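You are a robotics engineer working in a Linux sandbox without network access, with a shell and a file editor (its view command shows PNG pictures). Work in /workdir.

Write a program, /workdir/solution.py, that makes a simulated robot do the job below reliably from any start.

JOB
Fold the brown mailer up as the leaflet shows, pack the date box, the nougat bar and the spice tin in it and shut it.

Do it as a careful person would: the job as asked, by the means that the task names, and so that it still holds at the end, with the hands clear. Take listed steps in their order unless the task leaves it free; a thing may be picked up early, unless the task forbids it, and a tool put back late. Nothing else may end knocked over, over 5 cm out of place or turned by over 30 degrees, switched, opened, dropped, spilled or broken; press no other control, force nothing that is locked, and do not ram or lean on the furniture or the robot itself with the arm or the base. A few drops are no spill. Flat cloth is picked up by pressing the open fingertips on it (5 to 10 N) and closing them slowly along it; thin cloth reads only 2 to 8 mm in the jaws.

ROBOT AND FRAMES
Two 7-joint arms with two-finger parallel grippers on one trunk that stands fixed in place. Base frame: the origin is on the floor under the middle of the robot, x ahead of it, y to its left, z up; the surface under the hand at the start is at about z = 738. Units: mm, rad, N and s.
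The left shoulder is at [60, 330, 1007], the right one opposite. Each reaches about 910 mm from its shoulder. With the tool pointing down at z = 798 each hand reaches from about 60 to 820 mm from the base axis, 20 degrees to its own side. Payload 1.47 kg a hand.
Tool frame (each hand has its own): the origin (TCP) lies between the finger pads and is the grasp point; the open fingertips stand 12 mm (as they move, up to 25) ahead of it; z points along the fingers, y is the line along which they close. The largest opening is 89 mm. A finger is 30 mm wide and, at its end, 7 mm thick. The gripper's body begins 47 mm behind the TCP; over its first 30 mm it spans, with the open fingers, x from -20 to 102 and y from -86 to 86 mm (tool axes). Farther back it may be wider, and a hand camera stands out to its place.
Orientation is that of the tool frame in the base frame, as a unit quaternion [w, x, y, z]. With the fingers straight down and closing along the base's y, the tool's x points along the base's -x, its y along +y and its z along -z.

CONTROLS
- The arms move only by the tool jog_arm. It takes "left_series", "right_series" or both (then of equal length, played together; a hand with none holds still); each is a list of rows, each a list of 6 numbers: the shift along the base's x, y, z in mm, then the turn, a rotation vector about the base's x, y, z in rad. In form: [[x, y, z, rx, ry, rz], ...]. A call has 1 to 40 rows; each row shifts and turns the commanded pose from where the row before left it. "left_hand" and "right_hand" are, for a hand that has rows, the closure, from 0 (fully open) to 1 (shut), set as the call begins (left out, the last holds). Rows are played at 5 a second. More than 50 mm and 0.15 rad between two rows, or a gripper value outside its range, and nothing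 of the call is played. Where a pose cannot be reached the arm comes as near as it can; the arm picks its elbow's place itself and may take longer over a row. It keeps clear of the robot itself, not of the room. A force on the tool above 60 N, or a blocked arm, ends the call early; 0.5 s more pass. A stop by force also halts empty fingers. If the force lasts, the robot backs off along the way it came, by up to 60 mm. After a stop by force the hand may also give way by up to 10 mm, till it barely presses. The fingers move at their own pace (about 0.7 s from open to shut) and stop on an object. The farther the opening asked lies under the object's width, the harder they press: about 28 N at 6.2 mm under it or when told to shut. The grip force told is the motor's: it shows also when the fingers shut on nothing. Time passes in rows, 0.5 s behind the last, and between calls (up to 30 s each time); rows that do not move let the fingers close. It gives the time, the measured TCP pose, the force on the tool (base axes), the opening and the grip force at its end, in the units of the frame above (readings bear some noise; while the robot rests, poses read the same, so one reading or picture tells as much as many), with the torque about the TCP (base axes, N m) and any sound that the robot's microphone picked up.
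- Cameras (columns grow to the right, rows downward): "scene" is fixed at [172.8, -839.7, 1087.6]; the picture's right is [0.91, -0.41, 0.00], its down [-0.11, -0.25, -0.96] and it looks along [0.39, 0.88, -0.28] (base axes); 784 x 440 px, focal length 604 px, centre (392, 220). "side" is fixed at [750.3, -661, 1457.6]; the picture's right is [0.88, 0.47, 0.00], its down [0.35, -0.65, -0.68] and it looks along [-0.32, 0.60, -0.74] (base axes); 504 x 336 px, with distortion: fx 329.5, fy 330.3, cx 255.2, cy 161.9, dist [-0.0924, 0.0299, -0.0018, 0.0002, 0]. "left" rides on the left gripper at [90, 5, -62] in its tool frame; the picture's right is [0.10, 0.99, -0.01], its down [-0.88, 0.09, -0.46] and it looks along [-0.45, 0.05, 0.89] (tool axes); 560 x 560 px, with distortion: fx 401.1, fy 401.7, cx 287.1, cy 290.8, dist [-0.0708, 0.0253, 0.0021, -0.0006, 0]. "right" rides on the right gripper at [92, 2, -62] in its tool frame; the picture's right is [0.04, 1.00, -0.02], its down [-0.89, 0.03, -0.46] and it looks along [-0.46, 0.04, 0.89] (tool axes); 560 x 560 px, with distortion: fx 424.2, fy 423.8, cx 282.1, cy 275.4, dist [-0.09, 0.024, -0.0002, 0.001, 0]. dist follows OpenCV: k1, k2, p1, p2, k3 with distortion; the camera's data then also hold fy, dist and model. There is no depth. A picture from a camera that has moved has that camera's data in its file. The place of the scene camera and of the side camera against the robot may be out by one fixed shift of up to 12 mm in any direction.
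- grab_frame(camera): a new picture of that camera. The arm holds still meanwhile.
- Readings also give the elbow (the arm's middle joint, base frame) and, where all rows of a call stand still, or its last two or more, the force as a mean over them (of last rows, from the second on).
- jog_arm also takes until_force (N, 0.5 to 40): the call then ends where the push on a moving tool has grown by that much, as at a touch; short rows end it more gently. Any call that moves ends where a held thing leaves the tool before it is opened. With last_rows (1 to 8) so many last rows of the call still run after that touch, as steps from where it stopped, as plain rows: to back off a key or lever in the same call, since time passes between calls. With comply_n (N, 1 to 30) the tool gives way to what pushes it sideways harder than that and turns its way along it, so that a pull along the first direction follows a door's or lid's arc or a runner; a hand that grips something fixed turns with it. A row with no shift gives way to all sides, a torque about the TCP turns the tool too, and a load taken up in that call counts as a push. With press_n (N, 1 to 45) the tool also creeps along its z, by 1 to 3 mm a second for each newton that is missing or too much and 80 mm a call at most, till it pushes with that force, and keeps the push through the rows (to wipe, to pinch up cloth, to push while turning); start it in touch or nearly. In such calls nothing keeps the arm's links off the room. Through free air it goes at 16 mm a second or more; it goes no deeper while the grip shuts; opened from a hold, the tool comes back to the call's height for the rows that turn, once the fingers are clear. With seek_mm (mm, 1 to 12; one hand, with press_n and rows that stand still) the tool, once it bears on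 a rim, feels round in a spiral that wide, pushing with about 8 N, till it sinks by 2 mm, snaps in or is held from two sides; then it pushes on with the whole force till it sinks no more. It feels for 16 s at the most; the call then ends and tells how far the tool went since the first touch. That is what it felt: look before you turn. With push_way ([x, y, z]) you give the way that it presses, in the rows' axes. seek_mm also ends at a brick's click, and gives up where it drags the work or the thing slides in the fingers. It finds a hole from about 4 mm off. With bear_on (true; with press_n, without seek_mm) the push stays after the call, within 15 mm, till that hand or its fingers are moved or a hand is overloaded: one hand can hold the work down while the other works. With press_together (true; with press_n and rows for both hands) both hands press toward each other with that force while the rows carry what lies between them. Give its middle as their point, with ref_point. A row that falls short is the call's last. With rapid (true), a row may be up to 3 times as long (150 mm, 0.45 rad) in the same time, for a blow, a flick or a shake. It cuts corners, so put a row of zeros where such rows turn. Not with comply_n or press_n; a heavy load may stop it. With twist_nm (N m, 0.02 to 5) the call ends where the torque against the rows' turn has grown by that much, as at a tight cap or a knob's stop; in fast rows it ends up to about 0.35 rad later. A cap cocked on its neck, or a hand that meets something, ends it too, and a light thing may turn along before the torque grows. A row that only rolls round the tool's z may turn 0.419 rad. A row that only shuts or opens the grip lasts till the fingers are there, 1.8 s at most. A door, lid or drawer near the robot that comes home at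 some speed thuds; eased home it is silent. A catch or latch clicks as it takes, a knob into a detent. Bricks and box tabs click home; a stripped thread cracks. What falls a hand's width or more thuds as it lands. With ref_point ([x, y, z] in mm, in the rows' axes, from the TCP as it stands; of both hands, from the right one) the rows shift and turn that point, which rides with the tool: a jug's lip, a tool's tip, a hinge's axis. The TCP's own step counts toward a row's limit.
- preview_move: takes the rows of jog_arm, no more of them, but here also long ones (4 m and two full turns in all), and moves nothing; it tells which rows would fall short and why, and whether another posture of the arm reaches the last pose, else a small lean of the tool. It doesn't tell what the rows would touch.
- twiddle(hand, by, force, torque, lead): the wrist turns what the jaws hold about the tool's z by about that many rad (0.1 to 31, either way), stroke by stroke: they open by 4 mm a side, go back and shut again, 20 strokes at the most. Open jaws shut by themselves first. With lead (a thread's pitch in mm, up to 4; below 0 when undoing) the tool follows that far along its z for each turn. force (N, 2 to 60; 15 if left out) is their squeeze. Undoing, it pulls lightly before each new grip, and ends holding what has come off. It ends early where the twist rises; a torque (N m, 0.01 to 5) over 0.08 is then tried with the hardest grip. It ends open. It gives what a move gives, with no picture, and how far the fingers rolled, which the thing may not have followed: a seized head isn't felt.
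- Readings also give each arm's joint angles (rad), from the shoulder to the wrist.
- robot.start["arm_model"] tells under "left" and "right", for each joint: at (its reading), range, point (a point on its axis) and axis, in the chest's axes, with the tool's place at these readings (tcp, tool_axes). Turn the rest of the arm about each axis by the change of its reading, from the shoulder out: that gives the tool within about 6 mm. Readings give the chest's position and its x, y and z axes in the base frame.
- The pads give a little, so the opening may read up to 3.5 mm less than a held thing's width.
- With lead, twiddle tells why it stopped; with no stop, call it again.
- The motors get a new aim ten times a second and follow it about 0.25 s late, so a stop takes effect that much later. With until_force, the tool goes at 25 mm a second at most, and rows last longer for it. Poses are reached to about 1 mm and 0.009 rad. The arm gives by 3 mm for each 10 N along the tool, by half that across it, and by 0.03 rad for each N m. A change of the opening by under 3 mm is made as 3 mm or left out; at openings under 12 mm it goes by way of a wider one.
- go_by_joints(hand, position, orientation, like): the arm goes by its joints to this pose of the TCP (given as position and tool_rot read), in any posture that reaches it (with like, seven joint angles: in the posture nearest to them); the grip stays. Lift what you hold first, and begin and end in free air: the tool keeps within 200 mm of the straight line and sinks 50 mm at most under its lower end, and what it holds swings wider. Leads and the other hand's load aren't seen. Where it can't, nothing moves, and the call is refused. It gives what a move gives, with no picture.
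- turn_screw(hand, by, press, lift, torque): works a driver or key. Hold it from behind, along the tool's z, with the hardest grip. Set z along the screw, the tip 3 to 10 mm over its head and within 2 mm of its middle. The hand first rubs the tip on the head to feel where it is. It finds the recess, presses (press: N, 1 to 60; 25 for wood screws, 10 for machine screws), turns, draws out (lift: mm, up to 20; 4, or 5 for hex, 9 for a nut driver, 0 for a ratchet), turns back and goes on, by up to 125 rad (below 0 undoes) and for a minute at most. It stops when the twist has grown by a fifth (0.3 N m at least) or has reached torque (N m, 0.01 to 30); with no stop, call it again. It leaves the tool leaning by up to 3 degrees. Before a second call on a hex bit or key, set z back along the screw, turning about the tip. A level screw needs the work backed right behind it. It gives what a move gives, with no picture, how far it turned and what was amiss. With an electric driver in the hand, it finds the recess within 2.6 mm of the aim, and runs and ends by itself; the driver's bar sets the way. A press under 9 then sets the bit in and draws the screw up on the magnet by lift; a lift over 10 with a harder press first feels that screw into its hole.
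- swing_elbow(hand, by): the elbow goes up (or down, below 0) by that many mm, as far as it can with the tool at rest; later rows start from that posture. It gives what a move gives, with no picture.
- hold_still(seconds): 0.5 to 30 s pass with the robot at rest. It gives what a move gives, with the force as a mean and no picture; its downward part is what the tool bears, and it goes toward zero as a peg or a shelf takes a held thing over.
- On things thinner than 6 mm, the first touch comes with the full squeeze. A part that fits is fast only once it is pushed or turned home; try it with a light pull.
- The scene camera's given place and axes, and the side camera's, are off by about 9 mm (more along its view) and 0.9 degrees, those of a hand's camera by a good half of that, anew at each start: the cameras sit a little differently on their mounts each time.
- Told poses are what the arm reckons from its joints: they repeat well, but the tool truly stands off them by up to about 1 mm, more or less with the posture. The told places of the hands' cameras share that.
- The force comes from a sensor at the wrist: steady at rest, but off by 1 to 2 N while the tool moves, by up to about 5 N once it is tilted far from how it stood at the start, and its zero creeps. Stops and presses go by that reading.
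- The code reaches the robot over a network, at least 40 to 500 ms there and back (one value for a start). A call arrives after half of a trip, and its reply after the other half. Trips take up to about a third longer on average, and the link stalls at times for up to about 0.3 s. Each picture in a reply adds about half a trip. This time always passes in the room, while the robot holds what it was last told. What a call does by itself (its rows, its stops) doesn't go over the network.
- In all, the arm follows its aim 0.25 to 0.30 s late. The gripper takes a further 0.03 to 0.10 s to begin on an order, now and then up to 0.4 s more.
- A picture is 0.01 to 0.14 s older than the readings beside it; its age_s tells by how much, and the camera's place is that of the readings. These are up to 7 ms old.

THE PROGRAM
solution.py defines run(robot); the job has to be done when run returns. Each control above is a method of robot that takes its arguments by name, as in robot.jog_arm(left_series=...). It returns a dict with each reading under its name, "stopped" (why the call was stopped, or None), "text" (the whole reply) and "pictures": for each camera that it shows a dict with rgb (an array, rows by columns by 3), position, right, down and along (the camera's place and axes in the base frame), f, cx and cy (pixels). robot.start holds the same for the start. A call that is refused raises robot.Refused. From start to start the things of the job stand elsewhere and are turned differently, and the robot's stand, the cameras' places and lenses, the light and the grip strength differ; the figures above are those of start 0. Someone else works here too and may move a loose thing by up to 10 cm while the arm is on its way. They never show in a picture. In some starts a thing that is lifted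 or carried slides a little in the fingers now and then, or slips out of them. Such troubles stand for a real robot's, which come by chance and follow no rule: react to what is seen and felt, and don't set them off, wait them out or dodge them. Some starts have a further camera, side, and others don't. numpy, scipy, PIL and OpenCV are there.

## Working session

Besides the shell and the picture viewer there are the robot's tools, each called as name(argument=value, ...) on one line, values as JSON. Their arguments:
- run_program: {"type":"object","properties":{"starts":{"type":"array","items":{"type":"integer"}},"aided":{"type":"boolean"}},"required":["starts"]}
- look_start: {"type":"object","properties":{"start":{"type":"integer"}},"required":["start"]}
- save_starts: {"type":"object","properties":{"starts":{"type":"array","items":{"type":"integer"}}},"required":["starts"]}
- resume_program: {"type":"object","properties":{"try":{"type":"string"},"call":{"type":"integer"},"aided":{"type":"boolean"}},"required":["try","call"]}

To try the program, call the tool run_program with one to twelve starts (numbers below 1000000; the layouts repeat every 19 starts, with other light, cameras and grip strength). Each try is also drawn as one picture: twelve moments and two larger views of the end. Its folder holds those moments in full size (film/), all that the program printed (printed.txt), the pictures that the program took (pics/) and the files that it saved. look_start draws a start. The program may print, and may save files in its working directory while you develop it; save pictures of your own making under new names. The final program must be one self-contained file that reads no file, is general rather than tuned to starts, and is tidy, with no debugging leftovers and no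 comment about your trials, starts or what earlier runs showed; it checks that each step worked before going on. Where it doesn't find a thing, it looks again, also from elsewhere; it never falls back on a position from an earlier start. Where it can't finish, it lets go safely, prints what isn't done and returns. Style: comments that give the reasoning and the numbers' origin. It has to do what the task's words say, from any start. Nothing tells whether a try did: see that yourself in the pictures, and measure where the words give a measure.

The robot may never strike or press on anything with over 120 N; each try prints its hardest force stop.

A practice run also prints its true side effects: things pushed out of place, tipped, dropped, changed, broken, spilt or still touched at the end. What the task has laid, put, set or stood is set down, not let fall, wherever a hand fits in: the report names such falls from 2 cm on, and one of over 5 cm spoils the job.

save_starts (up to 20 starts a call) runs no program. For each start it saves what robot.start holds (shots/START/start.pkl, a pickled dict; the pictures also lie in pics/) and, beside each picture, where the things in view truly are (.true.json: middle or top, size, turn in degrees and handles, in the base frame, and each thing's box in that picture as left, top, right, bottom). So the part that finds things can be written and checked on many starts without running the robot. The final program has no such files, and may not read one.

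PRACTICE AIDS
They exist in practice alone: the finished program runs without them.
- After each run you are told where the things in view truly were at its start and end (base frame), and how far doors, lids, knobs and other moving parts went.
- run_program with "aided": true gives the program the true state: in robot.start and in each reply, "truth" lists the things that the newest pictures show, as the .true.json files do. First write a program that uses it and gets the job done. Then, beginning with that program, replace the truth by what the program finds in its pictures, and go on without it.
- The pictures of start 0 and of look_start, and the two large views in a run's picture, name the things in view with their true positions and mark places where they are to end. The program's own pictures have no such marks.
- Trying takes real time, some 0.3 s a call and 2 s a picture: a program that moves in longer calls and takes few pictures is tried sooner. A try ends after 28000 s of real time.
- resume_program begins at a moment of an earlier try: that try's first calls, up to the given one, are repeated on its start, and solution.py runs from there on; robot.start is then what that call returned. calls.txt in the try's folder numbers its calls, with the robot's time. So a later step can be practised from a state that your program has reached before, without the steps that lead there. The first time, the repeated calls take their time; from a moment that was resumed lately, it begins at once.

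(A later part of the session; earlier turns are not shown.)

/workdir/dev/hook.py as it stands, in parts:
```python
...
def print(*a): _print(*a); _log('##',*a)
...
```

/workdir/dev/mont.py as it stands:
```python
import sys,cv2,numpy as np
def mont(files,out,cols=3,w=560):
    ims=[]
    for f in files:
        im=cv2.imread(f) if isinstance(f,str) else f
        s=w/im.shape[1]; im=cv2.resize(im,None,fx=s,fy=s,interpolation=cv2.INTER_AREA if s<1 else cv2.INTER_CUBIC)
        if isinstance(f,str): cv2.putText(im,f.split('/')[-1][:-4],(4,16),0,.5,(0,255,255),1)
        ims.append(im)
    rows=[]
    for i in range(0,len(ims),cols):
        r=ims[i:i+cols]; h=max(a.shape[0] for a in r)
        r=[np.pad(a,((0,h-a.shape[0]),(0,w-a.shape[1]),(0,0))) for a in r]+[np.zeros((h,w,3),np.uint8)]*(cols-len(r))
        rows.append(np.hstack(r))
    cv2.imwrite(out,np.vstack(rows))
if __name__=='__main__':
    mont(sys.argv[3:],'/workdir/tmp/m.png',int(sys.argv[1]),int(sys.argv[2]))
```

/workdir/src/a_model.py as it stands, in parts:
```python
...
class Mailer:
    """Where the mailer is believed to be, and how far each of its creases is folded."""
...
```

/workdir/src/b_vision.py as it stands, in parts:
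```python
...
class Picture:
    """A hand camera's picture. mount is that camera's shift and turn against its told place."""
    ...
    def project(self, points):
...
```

run_program(starts=[3,0], aided=true)

```text
start 3: the program ran to its end; ended at 460 s after 214 calls; force stops 0; side effects: none; picture: runs/026_start3/film.png
truly, at the start (base frame, mm): brown mailer middle [509.0, -17.0, 738.0], turned 79.0 degrees; date box middle [660.0, -304.0, 746.0], turned -171.0 degrees; brown mailer inside top [505.0, -17.0, 740.0], turned 79.0 degrees; nougat bar middle [598.0, 266.0, 745.0], turned 155.0 degrees; spice tin middle [515.0, -311.0, 746.0], turned -100.0 degrees; brown mailer right back ear middle [449.0, 109.0, 738.0], turned to 0.0 degrees (shut 90.0, open 0.0); brown mailer left inner wall middle [473.0, -198.0, 738.0], turned to 0.0 degrees (shut 90.0, open 0.0); brown mailer right outer wall middle [533.0, 100.0, 738.0], turned to -0.0 degrees (shut 90.0, open 0.0); brown mailer left wall top middle [479.0, -167.0, 738.0], turned to 0.0 degrees (shut 90.0, open 0.0); brown mailer right lid wing middle [362.0, 115.0, 738.0], turned to 0.0 degrees (shut 90.0, open 0.0); brown mailer right wall top middle [539.0, 132.0, 738.0], turned to 0.0 degrees (shut 90.0, open 0.0); brown mailer back wall middle [425.0, 0.0, 738.0], turned to -0.0 degrees (shut 90.0, open 0.0); brown mailer right inner wall middle [545.0, 163.0, 738.0], turned to 0.0 degrees (shut 90.0, open 0.0); brown mailer left outer wall middle [485.0, -135.0, 738.0], turned to -0.0 degrees (shut 90.0, open 0.0); brown mailer lid middle [343.0, 16.0, 738.0], turned to -0.0 degrees (shut 90.0, open 0.0); brown mailer left back ear middle [404.0, -111.0, 738.0], turned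 to 0.0 degrees (shut 90.0, open 0.0)
truly, at the end (base frame, mm): brown mailer middle [510.0, -16.0, 739.0], turned 79.0 degrees; date box middle [660.0, -304.0, 746.0], turned -171.0 degrees; brown mailer inside top [506.0, -15.0, 740.0], turned 79.0 degrees; nougat bar middle [598.0, 266.0, 745.0], turned 155.0 degrees; spice tin middle [515.0, -311.0, 746.0], turned -100.0 degrees; brown mailer right inner wall middle [546.0, 164.0, 739.0], turned to -0.0 degrees (shut 90.0, open 0.0); brown mailer left inner wall middle [474.0, -197.0, 739.0], turned to -0.0 degrees (shut 90.0, open 0.0); brown mailer right wall top middle [540.0, 133.0, 739.0], turned to -0.0 degrees (shut 90.0, open 0.0); brown mailer left wall top middle [480.0, -165.0, 739.0], turned to -0.0 degrees (shut 90.0, open 0.0); brown mailer right outer wall middle [533.0, 102.0, 739.0], turned to 0.0 degrees (shut 90.0, open 0.0); brown mailer left outer wall middle [486.0, -134.0, 739.0], turned to 0.0 degrees (shut 90.0, open 0.0); brown mailer right front ear middle [614.0, 78.0, 739.0], turned to 0.0 degrees (shut 90.0, open 0.0); brown mailer left front ear middle [570.0, -143.0, 739.0], turned to 0.0 degrees (shut 90.0, open 0.0); brown mailer right back ear middle [449.0, 111.0, 739.0], turned to 0.0 degrees (shut 90.0, open 0.0); brown mailer left back ear middle [405.0, -110.0, 739.0], turned to 0.0 degrees (shut 90.0, open 0.0); brown mailer right lid wing middle [363.0, 116.0, 739.0], turned to 0.0 degrees (shut 90.0, open 0.0)
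truly, parts that move: brown mailer right back ear turns from 90 (shut) to 0 (open) degrees: 0 at the start, 0 to 0 on the way, 0 at the end; brown mailer left inner wall turns from 90 (shut) to 0 (open) degrees: 0 at the start, 0 to 0 on the way, -0 at the end; brown mailer right outer wall turns from 90 (shut) to 0 (open) degrees: -0 at the start, -0 to -0 on the way, 0 at the end; brown mailer left wall top turns from 90 (shut) to 0 (open) degrees: 0 at the start, 0 to 0 on the way, -0 at the end; brown mailer right lid wing turns from 90 (shut) to 0 (open) degrees: 0 at the start, 0 to 0 on the way, 0 at the end; brown mailer right wall top turns from 90 (shut) to 0 (open) degrees: 0 at the start, 0 to 0 on the way, -0 at the end; brown mailer back wall turns from 90 (shut) to 0 (open) degrees: -0 at the start, -0 to -0 on the way, -0 at the end; brown mailer right inner wall turns from 90 (shut) to 0 (open) degrees: 0 at the start, 0 to 0 on the way, -0 at the end
Setback while trying to lay the blank out: the blank doesn't come to lie free at the spot
Setback while trying to lay the blank out: the blank doesn't come to lie free at the spot

start 0: the program ran to its end; ended at 179 s after 98 calls; force stops 0; side effects: none; picture: runs/026_start0/film.png
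truly, at the start (base frame, mm): brown mailer middle [526.0, -83.0, 740.0], turned 13.0 degrees; date box middle [646.0, 200.0, 747.0], turned -87.0 degrees; brown mailer inside top [525.0, -79.0, 741.0], turned 13.0 degrees; nougat bar middle [544.0, -395.0, 747.0], turned -104.0 degrees; spice tin middle [423.0, -280.0, 748.0], turned 29.0 degrees; brown mailer tuck flap middle [470.0, 160.0, 740.0], turned to -0.0 degrees (shut 90.0, open 0.0); brown mailer lid middle [488.0, 82.0, 740.0], turned to -0.0 degrees (shut 90.0, open 0.0); brown mailer left lid wing middle [390.0, 60.0, 740.0], turned to 0.0 degrees (shut 90.0, open 0.0); brown mailer back wall middle [507.0, 0.0, 740.0], turned to -0.0 degrees (shut 90.0, open 0.0); brown mailer right lid wing middle [586.0, 105.0, 740.0], turned to 0.0 degrees (shut 90.0, open 0.0); brown mailer left back ear middle [398.0, -26.0, 740.0], turned to 0.0 degrees (shut 90.0, open 0.0); brown mailer right back ear middle [617.0, 24.0, 740.0], turned to 0.0 degrees (shut 90.0, open 0.0); brown mailer left outer wall middle [409.0, -110.0, 740.0], turned to -0.0 degrees (shut 90.0, open 0.0); brown mailer left front ear middle [436.0, -190.0, 740.0], turned to -0.0 degrees (shut 90.0, open 0.0); brown mailer left wall top middle [378.0, -117.0, 740.0], turned to -0.0 degrees (shut 90.0, open 0.0); brown mailer right outer wall middle [643.0, -56.0, 740.0], turned to -0.0 degrees (shut 90.0, open 0.0)
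truly, at the end (base frame, mm): brown mailer middle [527.0, -83.0, 740.0], turned 13.0 degrees; date box middle [646.0, 200.0, 747.0], turned -87.0 degrees; brown mailer inside top [526.0, -79.0, 741.0], turned 13.0 degrees; nougat bar middle [544.0, -395.0, 747.0], turned -104.0 degrees; spice tin middle [423.0, -280.0, 748.0], turned 29.0 degrees; brown mailer left inner wall middle [348.0, -124.0, 740.0], turned to -0.0 degrees (shut 90.0, open 0.0); brown mailer left wall top middle [379.0, -117.0, 740.0], turned to -0.0 degrees (shut 90.0, open 0.0); brown mailer left outer wall middle [410.0, -110.0, 740.0], turned to 0.0 degrees (shut 90.0, open 0.0); brown mailer left front ear middle [436.0, -190.0, 740.0], turned to 0.0 degrees (shut 90.0, open 0.0); brown mailer left back ear middle [399.0, -26.0, 740.0], turned to 0.0 degrees (shut 90.0, open 0.0); brown mailer front wall middle [546.0, -166.0, 740.0], turned to 0.0 degrees (shut 90.0, open 0.0); brown mailer left lid wing middle [391.0, 61.0, 740.0], turned to 0.0 degrees (shut 90.0, open 0.0); brown mailer back wall middle [508.0, 1.0, 740.0], turned to -0.0 degrees (shut 90.0, open 0.0); brown mailer lid middle [489.0, 82.0, 740.0], turned to 0.0 degrees (shut 90.0, open 0.0); brown mailer right front ear middle [655.0, -140.0, 740.0], turned to 0.0 degrees (shut 90.0, open 0.0); brown mailer right outer wall middle [644.0, -56.0, 740.0], turned to 0.0 degrees (shut 90.0, open 0.0)
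truly, parts that move: brown mailer tuck flap turns from 90 (shut) to 0 (open) degrees: -0 at the start, -0 to -0 on the way, -0 at the end; brown mailer lid turns from 90 (shut) to 0 (open) degrees: -0 at the start, -0 to -0 on the way, 0 at the end; brown mailer left lid wing turns from 90 (shut) to 0 (open) degrees: 0 at the start, 0 to 0 on the way, 0 at the end; brown mailer back wall turns from 90 (shut) to 0 (open) degrees: -0 at the start, -0 to -0 on the way, -0 at the end; brown mailer right lid wing turns from 90 (shut) to 0 (open) degrees: 0 at the start, 0 to 0 on the way, 0 at the end; brown mailer left back ear turns from 90 (shut) to 0 (open) degrees: 0 at the start, 0 to 0 on the way, 0 at the end; brown mailer right back ear turns from 90 (shut) to 0 (open) degrees: 0 at the start, 0 to 0 on the way, 0 at the end; brown mailer left outer wall turns from 90 (shut) to 0 (open) degrees: -0 at the start, -0 to -0 on the way, 0 at the end
Setback while trying to lay the blank out: the date box isn't where it was seen
Setback while trying to lay the blank out: the date box isn't where it was seen
```

```bash
cd /workdir; for d in $(ls -d runs/* | tail -2); do echo $d; grep -v '^ ' $d/log.txt | cut -c1-200; tail -5 $d/printed.txt; done
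```

```text
runs/026_start0
== 0 find the things (try 0) call 0 t0
@8 date box [650 203 93 110 40] err[4.5 3.4 -0.3 -5.4 -6.1]
@8 nougat bar [546 -395 76 86 31] err[2.3 0.2 0.2 -4.0 1.2]
@8 spice tin [427 -289 6 46 33] err[3.7 -8.6 -0.0 -3.9 -17.0]
@8 survey [530.9 -79.9 738.0 13.1] err[4.7 3.3 -0.0] sh[0.58] 
== 1 lay the blank out (try 0) call 12 t25
@18 date box [650 203 93 110 40] err[4.4 3.2 -0.2 -4.9 -6.2]
@18 nougat bar [547 -395 76 86 31] err[2.6 -0.0 0.5 -4.0 1.3]
@18 spice tin [427 -287 18 47 36] err[4.3 -7.3 -0.0 -2.7 -14.0]
@18 survey [531.8 -79.6 738.5 13.0] err[4.6 3.4 0.1] sh[0.55] 
@21 date box None 
@27 date box [650 203 93 110 40] err[4.1 3.2 -0.3 -5.5 -6.4]
@27 nougat bar [546 -395 76 86 32] err[2.4 0.2 0.4 -4.0 1.5]
@27 spice tin [428 -288 20 47 33] err[4.9 -8.3 -0.0 -2.5 -17.1]
@27 survey [531.8 -79.6 738.5 13.0] err[4.6 3.4 0.1] sh[] 
@29 date box None 
@35 date box [651 203 93 110 40] err[4.7 3.0 0.4 -5.1 -6.1]
@35 nougat bar [547 -395 76 86 31] err[2.5 -0.4 0.4 -4.0 1.3]
@35 spice tin [427 -287 11 47 37] err[3.7 -7.1 -0.0 -3.2 -13.4]
@35 survey [531.8 -79.6 738.5 13.0] err[4.6 3.4 0.1] sh[] 
@37 date box None 
@43 date box [651 203 93 110 40] err[4.5 3.2 -0.4 -5.1 -6.1]
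@43 nougat bar [547 -395 77 86 31] err[2.5 -0.3 1.0 -3.8 1.4]
@43 spice tin [425 -289 3 46 32] err[2.2 -8.9 -0.0 -4.2 -17.8]
@43 survey [531.8 -79.6 738.5 13.0] err[4.6 3.4 0.1] sh[] 
@45 date box None 
@51 date box [651 203 93 110 40] err[4.6 3.3 -0.1 -5.0 -6.1]
@51 nougat bar [547 -395 77 86 31] err[2.6 0.2 0.5 -4.0 1.3]
@51 spice tin [427 -286 6 46 39] err[3.6 -6.2 -0.0 -4.0 -11.5]
@51 survey [531.8 -79.6 738.5 13.0] err[4.6 3.4 0.1] sh[] 
## Setback while trying to lay the blank out: the date box isn't where it was seen
== 1 lay the blank out (try 1) call 55 t102
@61 date box [650 203 93 110 40] err[4.4 3.5 0.2 -5.2 -6.0]
@61 nougat bar [547 -395 76 86 31] err[2.8 0.0 0.4 -4.0 1.3]
@61 spice tin [427 -286 10 47 38] err[3.8 -6.1 -0.0 -3.4 -11.6]
@61 survey [531.7 -79.5 738.5 13.1] err[4.5 3.5 0.2] sh[0.55] 
@64 date box None 
@70 date box [650 203 93 110 40] err[4.2 3.3 -0.5 -5.5 -6.1]
@70 nougat bar [547 -395 76 86 31] err[2.5 0.1 0.2 -4.0 1.4]
@70 spice tin [428 -288 20 48 33] err[5.3 -8.4 -0.0 -2.2 -17.4]
@70 survey [531.7 -79.5 738.5 13.1] err[4.5 3.5 0.2] sh[] 
@72 date box None 
@78 date box [651 203 93 110 39] err[4.7 3.2 -0.2 -4.9 -6.6]
@78 nougat bar [546 -395 76 86 31] err[2.5 -0.3 0.3 -3.8 1.3]
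@78 spice tin [427 -289 12 47 34] err[4.2 -8.8 -0.0 -3.3 -16.2]
@78 survey [531.7 -79.5 738.5 13.1] err[4.5 3.5 0.2] sh[] 
@80 date box None 
@86 date box [650 203 93 110 40] err[4.3 3.1 -0.5 -5.1 -6.0]
@86 nougat bar [547 -395 76 86 31] err[2.6 0.4 -0.1 -4.0 1.4]
@86 spice tin [427 -288 12 47 33] err[4.4 -8.1 -0.0 -3.1 -16.9]
@86 survey [531.7 -79.5 738.5 13.1] err[4.5 3.5 0.2] sh[] 
@88 date box None 
@94 date box [651 203 93 110 40] err[4.6 3.4 0.4 -5.1 -5.8]
@94 nougat bar [547 -395 76 86 31] err[2.6 0.2 0.5 -4.1 1.3]
@94 spice tin [427 -288 13 47 35] err[4.2 -7.5 -0.0 -3.0 -15.5]
@94 survey [531.7 -79.5 738.5 13.1] err[4.5 3.5 0.2] sh[] 
## Setback while trying to lay the blank out: the date box isn't where it was seen
## dev stop
## end t179 real 119 cpu 8
Setback while trying to lay the blank out: the date box isn't where it was seen
Setback while trying to lay the blank out: the date box isn't where it was seen
runs/026_start3
== 0 find the things (try 0) call 0 t0
@8 date box [662 -309 9 110 43] err[1.9 -4.7 0.5 -5.1 -2.5]
@8 nougat bar [593 266 155 90 30] err[-5.2 0.0 0.5 -3.9 -2.3]
@8 spice tin [521 -314 27 46 43] err[5.7 -3.1 -0.0 -5.5 -8.1]
@8 survey [505.4 -18.4 738.0 78.9] err[-3.5 -1.4 0.3] sh[0.51] 
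== 1 lay the blank out (try 0) call 12 t28
@18 date box [662 -308 9 109 43] err[2.3 -4.2 0.5 -5.5 -2.5]
@18 nougat bar [593 266 155 90 30] err[-4.9 0.3 0.4 -3.6 -2.2]
@18 spice tin [520 -313 41 45 44] err[5.2 -2.3 -0.0 -6.2 -7.4]
@18 survey [505.4 -19.1 736.9 78.9] err[-3.5 -2.1 0.3] sh[0.52] 
@30 date box [662 -308 10 110 43] err[2.4 -4.3 0.5 -4.9 -2.5]
@30 nougat bar [593 266 155 90 30] err[-5.0 0.4 0.4 -3.7 -2.2]
@30 spice tin [520 -313 45 44 44] err[5.4 -2.3 -0.0 -6.5 -7.3]
@30 survey [505.6 -18.9 736.9 78.9] err[-3.3 -1.9 0.3] sh[0.60 0.51] 
@42 date box [662 -308 10 110 43] err[2.3 -3.9 0.6 -5.0 -2.6]
@42 nougat bar [593 266 155 90 30] err[-5.2 0.3 0.1 -3.7 -2.1]
@42 spice tin [520 -313 33 45 43] err[5.4 -2.0 -0.0 -5.9 -7.9]
@42 survey [505.5 -19.0 736.9 78.8] err[-3.4 -2.1 0.3] sh[0.60 0.52] 
@54 date box [662 -309 9 110 44] err[2.4 -4.6 0.1 -5.1 -2.4]
@54 nougat bar [593 266 155 90 30] err[-5.0 0.3 0.3 -3.7 -2.1]
@54 spice tin [520 -313 26 46 43] err[5.4 -2.4 -0.0 -5.5 -8.2]
@54 survey [505.7 -18.9 736.9 78.9] err[-3.5 -1.9 0.3] sh[0.60 0.52] 
@66 date box [662 -308 10 110 43] err[2.3 -4.0 0.8 -4.7 -2.5]
@66 nougat bar [593 266 155 90 30] err[-5.1 0.4 0.2 -3.6 -2.1]
@66 spice tin [521 -314 131 45 44] err[5.7 -2.6 0.0 -6.4 -7.0]
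@66 survey [505.6 -18.8 736.9 78.9] err[-3.5 -1.9 0.3] sh[0.60 0.52] 
@78 date box [662 -308 9 110 43] err[2.5 -4.4 0.0 -5.0 -2.7]
@78 nougat bar [593 266 155 90 30] err[-5.0 0.4 0.1 -3.6 -2.0]
@78 spice tin [521 -314 27 45 43] err[5.6 -2.8 -0.0 -5.7 -8.3]
@78 survey [505.6 -19.0 736.9 78.9] err[-3.5 -2.0 0.3] sh[0.60 0.52] 
@90 date box [663 -309 9 110 44] err[2.5 -4.5 -0.1 -4.9 -2.3]
@90 nougat bar [593 266 155 90 30] err[-4.9 0.2 0.2 -3.6 -2.1]
@90 spice tin [520 -314 38 45 44] err[5.2 -2.5 -0.0 -6.3 -7.1]
@90 survey [505.9 -18.9 736.9 78.9] err[-3.3 -2.0 0.3] sh[0.61 0.52] 
@102 date box [662 -308 9 111 44] err[2.4 -4.0 0.5 -4.4 -2.1]
@102 nougat bar [593 266 155 90 30] err[-4.8 0.0 0.4 -3.5 -1.9]
@102 spice tin [521 -313 131 44 44] err[5.7 -2.1 0.0 -6.6 -7.0]
@102 survey [505.9 -18.9 736.9 78.9] err[-3.3 -1.9 0.3] sh[0.61 0.52] 
## Setback while trying to lay the blank out: the blank doesn't come to lie free at the spot
== 1 lay the blank out (try 1) call 113 t244
@119 date box [662 -307 11 111 43] err[1.9 -2.9 1.6 -4.3 -3.3]
@119 nougat bar [593 266 155 90 30] err[-5.1 0.4 0.2 -3.8 -2.2]
@119 spice tin [520 -317 180 47 40] err[5.3 -5.6 -0.0 -4.1 -10.5]
@119 survey [505.7 -18.4 736.9 78.9] err[-3.7 -1.4 -0.0] sh[0.60 0.52] 
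@131 date box [663 -307 9 109 41] err[2.5 -3.2 0.2 -5.8 -5.3]
@131 nougat bar [593 266 155 90 30] err[-4.9 0.4 0.2 -3.8 -2.3]
@131 spice tin [522 -319 13 47 34] err[6.8 -7.6 -0.0 -4.1 -16.6]
@131 survey [505.8 -18.5 736.9 78.9] err[-3.5 -1.4 -0.0] sh[0.61 0.51] 
@143 date box [663 -307 10 109 41] err[2.6 -3.0 0.7 -5.7 -5.2]
@143 nougat bar [593 266 155 90 30] err[-4.9 0.1 0.5 -3.6 -2.2]
@143 spice tin [521 -319 8 48 36] err[6.4 -7.5 -0.0 -3.4 -15.3]
@143 survey [505.9 -18.3 736.9 78.9] err[-3.7 -1.3 0.0] sh[0.60 0.52] 
@155 date box [663 -307 9 109 41] err[2.9 -3.2 0.3 -5.8 -4.9]
@155 nougat bar [593 266 156 90 30] err[-5.1 0.2 0.5 -3.6 -2.4]
@155 spice tin [521 -318 6 47 37] err[6.2 -6.7 -0.0 -3.6 -13.8]
@155 survey [505.8 -18.1 736.9 78.9] err[-3.8 -1.6 0.0] sh[0.61 0.52] 
@167 date box [663 -307 10 109 41] err[2.8 -2.6 0.6 -5.7 -5.2]
@167 nougat bar [593 266 155 90 30] err[-5.2 0.2 0.3 -3.5 -2.3]
@167 spice tin [522 -318 9 47 35] err[6.8 -7.4 -0.0 -3.6 -15.8]
@167 survey [505.9 -18.1 736.9 78.9] err[-3.8 -2.1 0.0] sh[0.60 0.52] 
@179 date box [662 -307 10 109 41] err[2.5 -2.6 1.2 -5.9 -5.1]
@179 nougat bar [593 266 155 90 30] err[-4.7 0.4 0.2 -3.6 -2.2]
@179 spice tin [521 -318 3 48 35] err[6.0 -7.2 -0.0 -3.0 -15.7]
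@179 survey [506.0 -18.0 736.9 78.9] err[-3.9 -2.0 0.3] sh[0.60 0.51] 
@191 date box [663 -307 10 109 41] err[2.7 -2.8 0.6 -6.0 -5.4]
@191 nougat bar [593 266 156 90 30] err[-5.2 0.0 0.7 -3.6 -2.0]
@191 spice tin [521 -317 2 47 38] err[6.1 -5.8 -0.0 -3.8 -12.5]
@191 survey [506.2 -18.2 736.9 78.9] err[-3.7 -2.2 0.3] sh[0.60 0.51] 
@203 date box [663 -307 10 109 41] err[2.5 -3.0 0.7 -5.7 -5.4]
@203 nougat bar [593 266 155 90 30] err[-4.8 -0.1 0.2 -3.7 -2.0]
@203 spice tin [521 -319 6 47 36] err[6.3 -7.6 -0.0 -3.7 -14.8]
@203 survey [506.2 -18.3 736.9 78.9] err[-3.7 -2.4 0.3] sh[0.60 0.52] 
## Setback while trying to lay the blank out: the blank doesn't come to lie free at the spot
## dev stop
## end t460 real 348 cpu 39
Setback while trying to lay the blank out: the blank doesn't come to lie free at the spot
Setback while trying to lay the blank out: the blank doesn't come to lie free at the spot
```

```bash
cd /workdir && grep '^ ' runs/026_start3/log.txt | head -13 | cut -c1-220; ls runs/026_start0/pics | head -30 | tr '\n' ' '; cat > dev/pl.py <<'E'
"""load pictures of a run"""
import pickle,glob,cv2,numpy as np,sys,types
S=types.ModuleType('S'); exec(compile(''.join(open(f).read() for f in sorted(glob.glob('/workdir/src/*.py'))),'solution','exec'),S.__dict__)
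from mont import mont
def load(pat):
    out=[]
    for d in sorted(glob.glob('/workdir/runs/'+pat)):
        try: L=pickle.load(open(d+'/pics.pkl','rb'))
        except Exception: continue
        fs=sorted(glob.glob(d+'/pics/*.png'),key=lambda f:int(f.split('/')[-1].split('_')[0]))[-len(L):]
        for e,f in zip(L,fs):
            assert f.endswith(e['cam']+'.png'),(f,e['cam']); e['file']=f; e['run']=d.split('/')[-1]; e['T']={t['name']:t for t in e['truth'] or []}; out.append(e)
    return out
def img(e): return cv2.imread(e['file'])
def pic(e,mount=None): return S.Picture(dict(e['data'],rgb=img(e)[...,::-1]),np.array(e['state']['mounts'][e['cam']]) if mount is None else mount)
def mailer(e): m=S.Mailer(e['state']['origin'],e['state']['yaw']); m.folds.update(e['state']['folds']); return m
def tag(e,im=None):
    im=img(e) if im is None else im; cv2.putText(im,'%s #%d %s'%(e['run'],e['n'],e['who'].split(':')[0]),(4,22),0,.7,(0,255,255),2); return im
if __name__=='__main__':
    L=load(sys.argv[1]); ns=sys.argv[4:]
    mont([tag(e) for e in L if not ns or str(e['n']) in ns or any(not n.isdigit() and n in e['who'] for n in ns)],'/workdir/tmp/m.png',int(sys.argv[2]),int(sys.argv[3]))
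E
python dev/pl.py 026_start0 3 480 14 15 17 18 21
```

```text
 1 go_by_joints:452 t4 L[330.5 -10.4 352.2]F[-0 -0 -0]w88.7/0 
 2 go_by_joints:452 t8 R[-330.4 -10.3 351.9]F[0 -0 0]w88.7/0 
 3 survey:608 t11 L[450.0 -10.0 402.0]F[0 -0 -0]w88.7/0 R[-450.0 -9.7 403.0]F[-0 -0 -0]w88.7/0 
 6 survey:608 t15 L[169.9 -9.9 401.8]F[0 0 0]w88.7/0 R[-169.6 -9.4 403.1]F[-0 -0 0]w88.7/0 
 9 touch_blank:825 t22 L[271.9 58.9 341.1]F[-0 0 0]w88.7/0 R[-0.2 49.6 151.0]F[-0 -0 0]w88.7/0 
 10 touch_blank:827 t24 R[-0.1 49.5 40.7]F[0 0 0]w88.7/0 
 11 touch_blank:828 t26 R[-0.6 49.6 1.9]F[-1 -0 1]w88.7/0 stopped in row 3 (right hand): touch
 12 find_things:858/lift t28 R[-0.9 49.2 122.5]F[-0 -0 -1]w88.7/0 
 13 survey:608 t32 L[462.5 76.4 401.1]F[0 -0 0]w88.7/0 R[-421.2 -97.3 402.0]F[-0 -0 0]w88.7/0 
 16 survey:608 t36 L[187.7 22.1 401.1]F[-0 -0 0]w88.7/0 R[-146.1 -43.9 402.1]F[-0 -0 0]w88.7/0 
 19 touch_blank:825 t43 L[272.9 59.5 340.9]F[-0 0 0]w88.7/0 R[-0.1 49.7 149.8]F[0 0 0]w88.7/0 
 20 touch_blank:827 t45 R[0.2 49.6 39.6]F[0 0 -0]w88.7/0 
 21 touch_blank:828 t48 R[-0.0 49.7 2.7]F[-0 -0 0]w88.7/0 stopped in row 3 (right hand): touch
000_left.json 000_left.png 000_right.json 000_right.png 000_scene.json 000_scene.png 000_side.json 000_side.png 005_left.json 005_left.png 006_right.json 006_right.png 009_left.json 009_left.png 010_right.json 010_right.png 018_left.json 018_left.png 019_right.json 019_right.png 022_left.json 022_left.png 023_right.json 023_right.png 027_left.json 027_left.png 030_left.json 030_left.png 031_right.json 031_right.png 
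```

View /workdir/tmp/m.png

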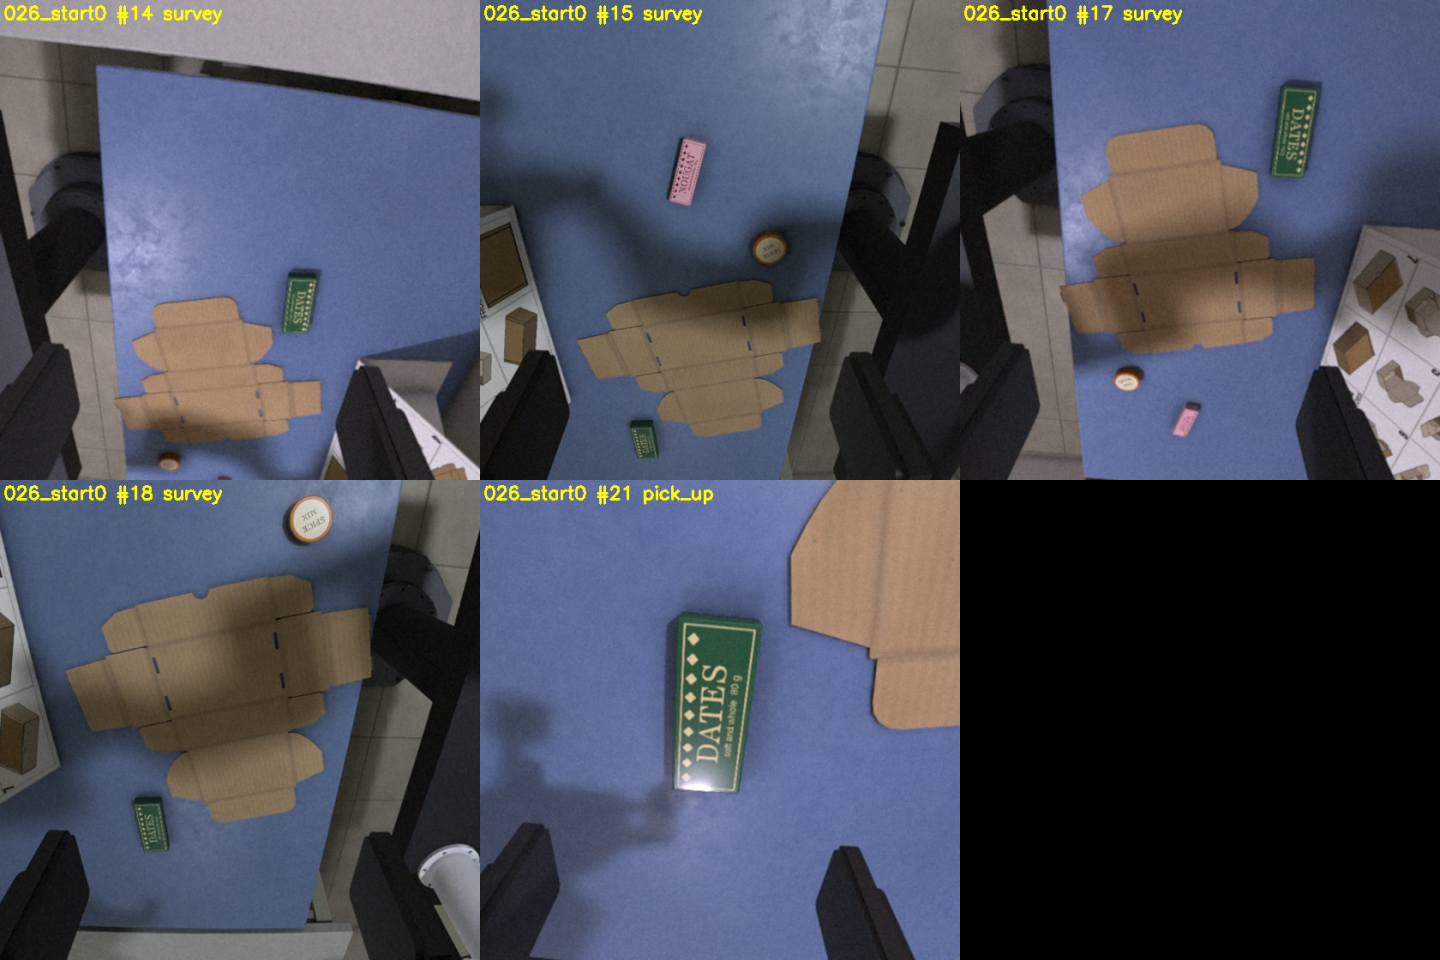

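```bash
cd /workdir && grep '^ ' runs/026_start3/log.txt | sed -n 14,16p | cut -c1-320; cd dev; python - <<'E'
from pl import *
L=load('026_start0'); ims=[]
for n,name in ((21,'date box'),(15,'spice tin'),(18,'spice tin')):
    e=[e for e in L if e['n']==n][0]; p=pic(e); c=p.project(np.array(e['T'][name]['centre'])).astype(int); r=120 if n==21 else 40
    sl=np.s_[max(0,c[1]-r):c[1]+r,c[0]-r:c[0]+r]
    ims+=[img(e)[sl],(p.coloured[name][sl][...,None]*np.ones(3)*255).astype(np.uint8)]
    l=np.log(img(e).astype(float)+6)
    for dx in range(-r//2-4,r//2+5,max(2,r//12)):
        b,g,rr=l[c[1],c[0]+dx]; print('(%.2f %.2f)'%(rr-g,b-g),end='')
    print()
mont(ims,'../tmp/m.png',6,240)
E
```

```text
 23 slide_blank:845 t51 R[11.4 43.8 1.6]F[1 -0 10]w90.1/1 
 24 slide_blank:846/lift t53 R[8.1 46.3 115.9]F[-0 -0 0]w88.7/0 
 25 survey:608 t58 L[462.8 76.5 400.4]F[-0 -0 0]w88.7/0 R[-420.5 -100.0 401.0]F[0 -0 -0]w88.7/0 
(-0.13 0.36)(-0.10 0.37)(-0.09 0.20)(-0.42 -0.19)(-0.06 -0.23)(-0.21 -0.31)(0.01 -0.26)(-0.14 -0.28)(-0.08 -0.27)(-0.41 -0.22)(-0.39 -0.27)(-0.06 -0.23)(-0.11 0.31)
(-0.19 0.20)(0.30 -0.32)(0.33 -0.59)(0.02 -0.18)(0.05 -0.17)(0.09 -0.17)(0.09 -0.22)(0.05 -0.27)(0.06 -0.20)(0.07 -0.16)(0.08 -0.19)(0.08 -0.23)(0.08 -0.18)(0.18 -0.36)(0.41 -0.56)(-0.15 0.16)(-0.11 0.17)
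(0.28 -0.35)(0.02 -0.08)(0.01 -0.06)(0.01 -0.06)(0.04 -0.05)(0.04 -0.08)(0.02 -0.05)(0.02 -0.06)(0.01 -0.04)(0.01 -0.04)(0.00 -0.05)(0.03 -0.06)(0.03 -0.05)(0.00 -0.05)(0.07 -0.09)(0.24 -0.16)(-0.06 0.17)
```

View /workdir/tmp/m.png

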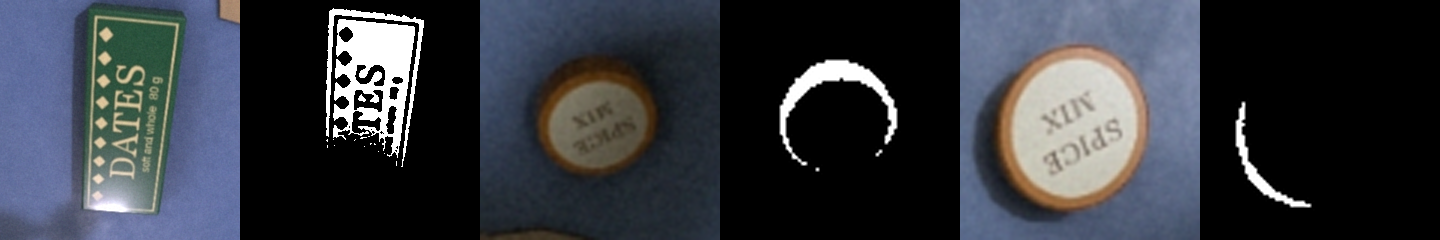

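```bash
cd /workdir && for r in 002 003 004 005; do echo "--- $r"; sed -n '/^def run/,$p' runs/${r}_start18/solution.py | cut -c1-200 | head -16; cat runs/${r}_start18/log.txt runs/${r}_start18/printed.txt 2>/dev/null | grep -v '^left_\|^right_\|^chest' | cut -c1-170 | head -12; done; grep -E 'slide_blank|touch_blank:828' runs/026_start3/log.txt | head -9 | cut -c1-120
```

```text
--- 002
def run(robot):
    st={'r':robot.start}
    def go(**kw):
        r=st['r']; n=1; D={}
        for h,(p,R) in kw.items():
            d=np.array(p)-r[h+'_position']; w=(R*rot(r[h+'_tool_rot']).inv()).as_rotvec()
            D[h]=np.r_[d,w]; n=max(n,int(np.ceil(max(np.linalg.norm(d)/40,np.linalg.norm(w)/.14))))
        st['r']=robot.jog_arm(**{h+'_series':[(D[h]/n).tolist()]*n for h in D})
        print(st['r']['text']); print(list(st['r'].keys()), list(st['r']['pictures']))
    pics=[]
    def pic(c):
        r=robot.grab_frame(camera=c); pics.append((c,r['pictures'][c],{k:v for k,v in st['r'].items() if k!='pictures'})); return r
    go(left=([560,40,1080],Rot.from_rotvec([0,.47,0])*DOWN))
    r=pic('left'); print(r['text'], list(r.keys()), [t['name'] for t in r['truth']])
    go(left=([620,40,960],Rot.from_rotvec([0,.47,0])*DOWN)); pic('left')
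    go(left=([460,70,930],Rot.from_rotvec([0,.47,0])*DOWN)); pic('left')
time_s: 2.2
left hand out of reach, approached as far as the arm can: row 5 (row 5: the arm is stretched; short by 31.0 mm and 0.07 rad)
left joints allow a turn about the tool's z of: [0.349, -5.76]
['stopped', 'text', 'time_s', 'left_position', 'left_tool_rot', 'left_wrist_force', 'left_ft_torque', 'left_gripper_width', 'left_finger_force', 'left_joint angles', 'lef
taken ['stopped', 'text', 'taken', 'truth', 'pictures'] ['brown mailer', 'date box', 'brown mailer inside', 'nougat bar', 'spice tin', 'brown mailer right front ear', 'br
time_s: 3.6
left hand out of reach, approached as far as the arm can: row 1 (row 1: the arm is stretched; short by 24.0 mm and 0.017 rad)
left joints allow a turn about the tool's z of: [0.349, -5.76]
['stopped', 'text', 'time_s', 'left_position', 'left_tool_rot', 'left_wrist_force', 'left_ft_torque', 'left_gripper_width', 'left_finger_force', 'left_joint angles', 'lef
time_s: 5.8
left joints allow a turn about the tool's z of: [0.175, -6.283]
['stopped', 'text', 'time_s', 'left_position', 'left_tool_rot', 'left_wrist_force', 'left_ft_torque', 'left_gripper_width', 'left_finger_force', 'left_joint angles', 'lef
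--- 003
def run(robot):
    x=X(robot); x.frame([475.8,-28,748.8],-83.6)
    D=down(-90); RR=ry(25)@D
    x.go('up',left=([-230,0,120],D),right=([50,0,120],RR),left_hand=1,right_hand=1)
    x.go('dn',left=([-230,0,12],D),right=([50,0,20],RR))
    x.go('touchL',left=([-230,0,-10],D),step=1.5,until_force=3)
    x.r=robot.jog_arm(left_series=[[0]*6]*3); x.say('still')
    for i in range(3): x.r=robot.jog_arm(left_series=[[0,0,-1,0,0,0]]+[[0]*6]*2); x.say('-1')
    for i in range(7): x.r=robot.jog_arm(left_series=[[0,0,1,0,0,0]]+[[0]*6]*2); x.say('+1')
    x.sync()
    x.go('touchR',right=([50,0,-10],RR),step=1.5,until_force=10)
    x.r=robot.jog_arm(right_series=[[0]*6]*3); x.say('still')
    x.r=robot.jog_arm(right_series=[[0,0,-2,0,0,0]]+[[0]*6]*2); x.say('-2')
    # front wall edge, left hand with its narrow side
    x.go('a',left=[([-230,0,40],D),([-65,-140,40],D),([-65,-140,0.7],D)])
    x.go('edge',left=([-65,-120,0.7],D),step=1,until_force=3)
up t2 L[-229.9 0.1 120.0]F[0.2 -0.2 0.4]w0.0 R[50.3 -1.1 119.8]F[-0.4 0.3 -0.2]w0.0  
dn t4 L[-230.0 0.1 12.0]F[0.4 -0.2 0.0]w0.0 R[49.9 -0.5 20.3]F[-0.1 -0.1 0.2]w0.0  
touchL t7 L[-229.9 0.0 -0.2]F[0.0 0.0 0.4]w0.0 R[50.1 -0.3 20.3]F[0.1 -0.0 0.2]w0.0 stopped in row 10 (left hand): the force on the tool changed by as much as was asked; 
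still t8 L[-229.9 0.1 -0.2]F[0.2 -0.0 0.4]w0.0 R[50.1 -0.4 20.3]F[0.1 0.1 0.1]w0.0  
-1 t9 L[-229.8 0.1 -0.2]F[-0.4 -1.2 3.2]w0.0 R[50.0 -0.4 20.4]F[0.1 0.1 0.2]w0.0  
-1 t11 L[-229.8 0.1 -0.2]F[-0.9 -2.5 6.1]w0.0 R[50.1 -0.4 20.4]F[0.0 0.1 0.2]w0.0  
-1 t12 L[-229.8 0.1 -0.2]F[-1.5 -3.5 9.0]w0.0 R[50.1 -0.5 20.4]F[0.1 -0.0 0.2]w0.0  
+1 t13 L[-229.8 0.1 -0.2]F[-0.9 -2.5 6.3]w0.0 R[50.1 -0.5 20.4]F[0.1 -0.0 0.1]w0.0  
+1 t15 L[-229.8 0.1 -0.2]F[-0.4 -1.2 3.3]w0.0 R[50.0 -0.4 20.4]F[0.1 0.1 0.1]w0.0  
+1 t16 L[-229.8 0.1 -0.2]F[0.2 -0.1 0.3]w0.0 R[50.0 -0.4 20.3]F[0.1 0.1 0.1]w0.0  
+1 t18 L[-229.6 0.2 0.7]F[-0.0 -0.2 0.3]w0.0 R[50.0 -0.4 20.3]F[0.2 0.1 0.1]w0.0  
+1 t19 L[-229.5 0.3 1.8]F[0.4 -0.1 0.0]w0.0 R[50.0 -0.4 20.3]F[0.1 0.2 0.1]w0.0  
--- 004
def run(robot):
    x=X(robot); x.tip['left']=np.array([-15,0,24.4]); x.frame([475.8,-28,748.6],-83.6)
    D=down(-90); RR=ry(30)@down(0); x.tip['right']=np.array([15,0,tipz(60)])
    x.go('up',left=([-35,-135,60],D),right=([10,10,60],RR),left_hand=1,right_hand=1-60/88.7,step=45)
    x.go('dn',left=([-35,-122,0.8],D),right=([10,10,8],RR))
    x.go('touchR',right=([10,10,-10],RR),step=1.5,until_force=5)
    z=x.tipM('right')[2]
    x.go('press',right=([10,10,z-6],RR))
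    x.go('edge',left=([-35,-110,0.8],D),step=1,until_force=3)
    y0=x.tipM('left')[1]
    x.go('push',left=([-35,y0+1,0.8],D))
    for a in (3,6,10,20,30,45,60,75,90):
        t=np.radians(a); x.go('arc%d'%a,left=([-35,y0+1+59*(1-np.cos(t))-1.5*np.sin(t),0.8+59*np.sin(min(t,.8))],D),step=4)
        if a in (10,30,60,90): x.look('scene')
    x.go('back',left=([-35,-140,60],D),step=10); x.look('scene')
    robot.hold_still(seconds=5); x.look('scene')
up t3 L[-76.4 -105.8 108.5]F[0.1 -0.3 0.2]w0.0 R[56.1 -20.3 119.6]F[-0.2 -0.1 0.1]w60.0 right hand out of reach, approached as far as the arm can: row 10 (row 10: joint 7
dn t4 L[-67.1 -108.9 87.0]F[0.1 -0.6 0.1]w0.0 R[56.5 -20.4 119.5]F[-0.1 -0.2 0.0]w60.0 right hand out of reach, approached as far as the arm can: row 1 (row 1: joint 7 at
touchR t6 L[-67.4 -108.9 87.0]F[0.1 -0.2 0.2]w0.0 R[54.0 -21.3 116.4]F[-0.1 -0.2 0.2]w60.0 right hand out of reach, approached as far as the arm can: row 4 (row 4: joint 
press t7 L[-67.4 -108.9 87.0]F[0.2 -0.1 0.3]w0.0 R[52.9 -21.3 116.7]F[-0.2 -0.1 0.0]w60.0 right hand out of reach, approached as far as the arm can: row 1 (row 1: joint 2
edge t28 L[-40.5 -112.0 3.8]F[0.1 0.1 0.3]w0.0 R[52.9 -21.4 116.7]F[-0.2 0.1 -0.2]w60.0 
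push t29 L[-40.3 -113.1 3.8]F[0.2 0.1 0.1]w0.0 R[52.9 -21.4 116.7]F[-0.1 0.1 -0.2]w60.0 
arc3 t30 L[-40.4 -113.2 7.0]F[0.2 -0.1 0.1]w0.0 R[52.9 -21.3 116.7]F[-0.1 0.1 -0.2]w60.0 
arc6 t30 L[-40.4 -113.3 10.0]F[0.1 -0.0 0.0]w0.0 R[52.9 -21.4 116.7]F[-0.1 0.2 -0.3]w60.0 
arc10 t32 L[-39.6 -112.4 14.3]F[0.0 0.0 0.1]w0.0 R[52.9 -21.4 116.7]F[-0.2 0.2 -0.2]w60.0 
   angles BW=-0 FW=0 LFE=-0 LIW=0 LOW=-0 LWT=0 RBE=0 RFE=-0 RIW=0 ROW=-0 RWT=0 [([476.0, -28.0, 750.0], -84.0, 0)]
arc20 t33 L[-40.3 -109.9 23.5]F[0.1 0.1 0.3]w0.0 R[52.9 -21.4 116.7]F[-0.1 0.2 -0.2]w60.0 
arc30 t35 L[-40.3 -105.3 32.9]F[-0.0 -0.1 0.0]w0.0 R[52.9 -21.4 116.7]F[-0.2 0.1 -0.2]w60.0 
--- 005
def run(robot):
    x=X(robot,[475.8,-28,748.6],-83.6)
    L=lambda a,b,c:P(a,b,c,-90,t=(-15,0,24.4)); R=lambda a,b,c:P(a,b,c,0,35,0,t=(15,0,tipz(60)))
    x.go('turn',right=P(200,0,200,0),left=L(-100,-135,150),left_hand=1,right_hand=1-60/88.7)
    x.go('up',left=L(-35,-135,40),right=R(20,10,40))
    x.go('dn',left=L(-35,-122,0.8),right=R(20,10,8))
    x.go('touchR',right=R(20,10,-10),step=1.5,until_force=5)
    x.go('press',right=x.rel('right',dz=-6))
    x.go('edge',left=L(-35,-110,0.8),step=1,until_force=3)
    y0=x.meas('left')[1]
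    x.go('push',left=L(-35,y0+1,0.8))
    for a in (3,6,10,20,30,45,60,75,90):
        t=np.radians(a); x.go('arc%d'%a,left=L(-35,y0+1+59*(1-np.cos(t))-1.5*np.sin(t),0.8+59*np.sin(min(t,.8))),step=4)
        if a in (10,30,60,90): x.look('scene')
    x.go('back',left=L(-35,-140,60),step=10); x.look('scene')
    robot.hold_still(seconds=5); x.look('scene')
turn t7 L[-100.2 -133.2 149.2]F[-0.1 -0.1 0.3]w0.0 R[200.9 -1.1 198.8]F[0.4 -0.3 0.0]w60.0 
up t10 L[-34.5 -133.8 38.9]F[0.0 0.2 0.1]w0.0 R[20.2 9.8 38.4]F[-0.3 -0.3 -0.1]w60.0 
dn t11 L[-34.7 -120.3 0.1]F[0.2 -0.3 0.9]w0.0 R[20.4 9.8 7.2]F[-0.3 0.1 0.1]w60.0 
touchR t13 L[-34.8 -120.3 0.1]F[0.1 -0.2 0.4]w0.0 R[20.6 10.1 2.9]F[0.0 0.1 0.3]w60.0 stopped in row 6 (right hand): touch
press t14 L[-34.7 -120.4 0.1]F[0.1 -0.2 0.1]w0.0 R[20.0 11.1 2.4]F[0.9 -1.3 9.6]w60.8 
edge t17 L[-34.7 -111.6 -0.0]F[-0.0 -0.2 -0.3]w0.0 R[20.3 11.4 2.8]F[0.1 -0.0 1.3]w60.0 stopped in row 11 (left hand): touch
push t18 L[-35.1 -111.0 0.9]F[0.1 -0.8 -0.5]w0.0 R[20.3 11.6 2.8]F[-0.0 0.5 1.2]w60.0 
arc3 t19 L[-35.1 -110.8 4.2]F[0.1 -0.2 -0.3]w0.0 R[20.3 11.4 2.8]F[-0.1 0.3 1.5]w60.0 
arc6 t20 L[-34.8 -111.2 7.2]F[0.1 0.1 -0.2]w0.0 R[20.3 11.4 2.8]F[-0.3 0.2 1.4]w60.0 
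arc10 t21 L[-34.9 -110.4 11.3]F[0.0 0.2 -0.2]w0.0 R[20.3 11.4 2.7]F[-0.2 0.2 1.3]w60.0 
   angles BW=-0 FW=0 LBE=0 LFE=0 LOW=0 L=0 RBE=0 RFE=0 RIW=-0 ROW=0 RWT=-0 [([479.0, -27.0, 750.0], -84.0, 0)]
arc20 t23 L[-34.6 -108.2 20.9]F[-0.1 0.0 0.0]w0.0 R[20.3 11.4 2.8]F[-0.3 0.2 1.4]w60.0 
 11 touch_blank:828 t26 R[-0.6 49.6 1.9]F[-1 -0 1]w88.7/0 stopped in row 3 (right hand): touch
 21 touch_blank:828 t48 R[-0.0 49.7 2.7]F[-0 -0 0]w88.7/0 stopped in row 3 (right hand): touch
 23 slide_blank:845 t51 R[11.4 43.8 1.6]F[1 -0 10]w90.1/1 
 24 slide_blank:846/lift t53 R[8.1 46.3 115.9]F[-0 -0 0]w88.7/0 
 33 touch_blank:828 t73 R[-0.5 47.9 3.1]F[-0 -1 1]w88.7/0 stopped in row 2 (right hand): touch
 35 slide_blank:845 t76 R[12.2 44.0 1.0]F[-1 0 10]w90.4/2 
 36 slide_blank:846/lift t78 R[9.7 45.4 115.1]F[-1 -0 -0]w88.7/0 
 45 touch_blank:828 t98 R[-0.5 49.2 3.0]F[-0 -0 0]w88.7/0 stopped in row 3 (right hand): touch
 47 slide_blank:845 t102 R[10.5 43.7 1.5]F[-1 1 9]w90.1/1 
```

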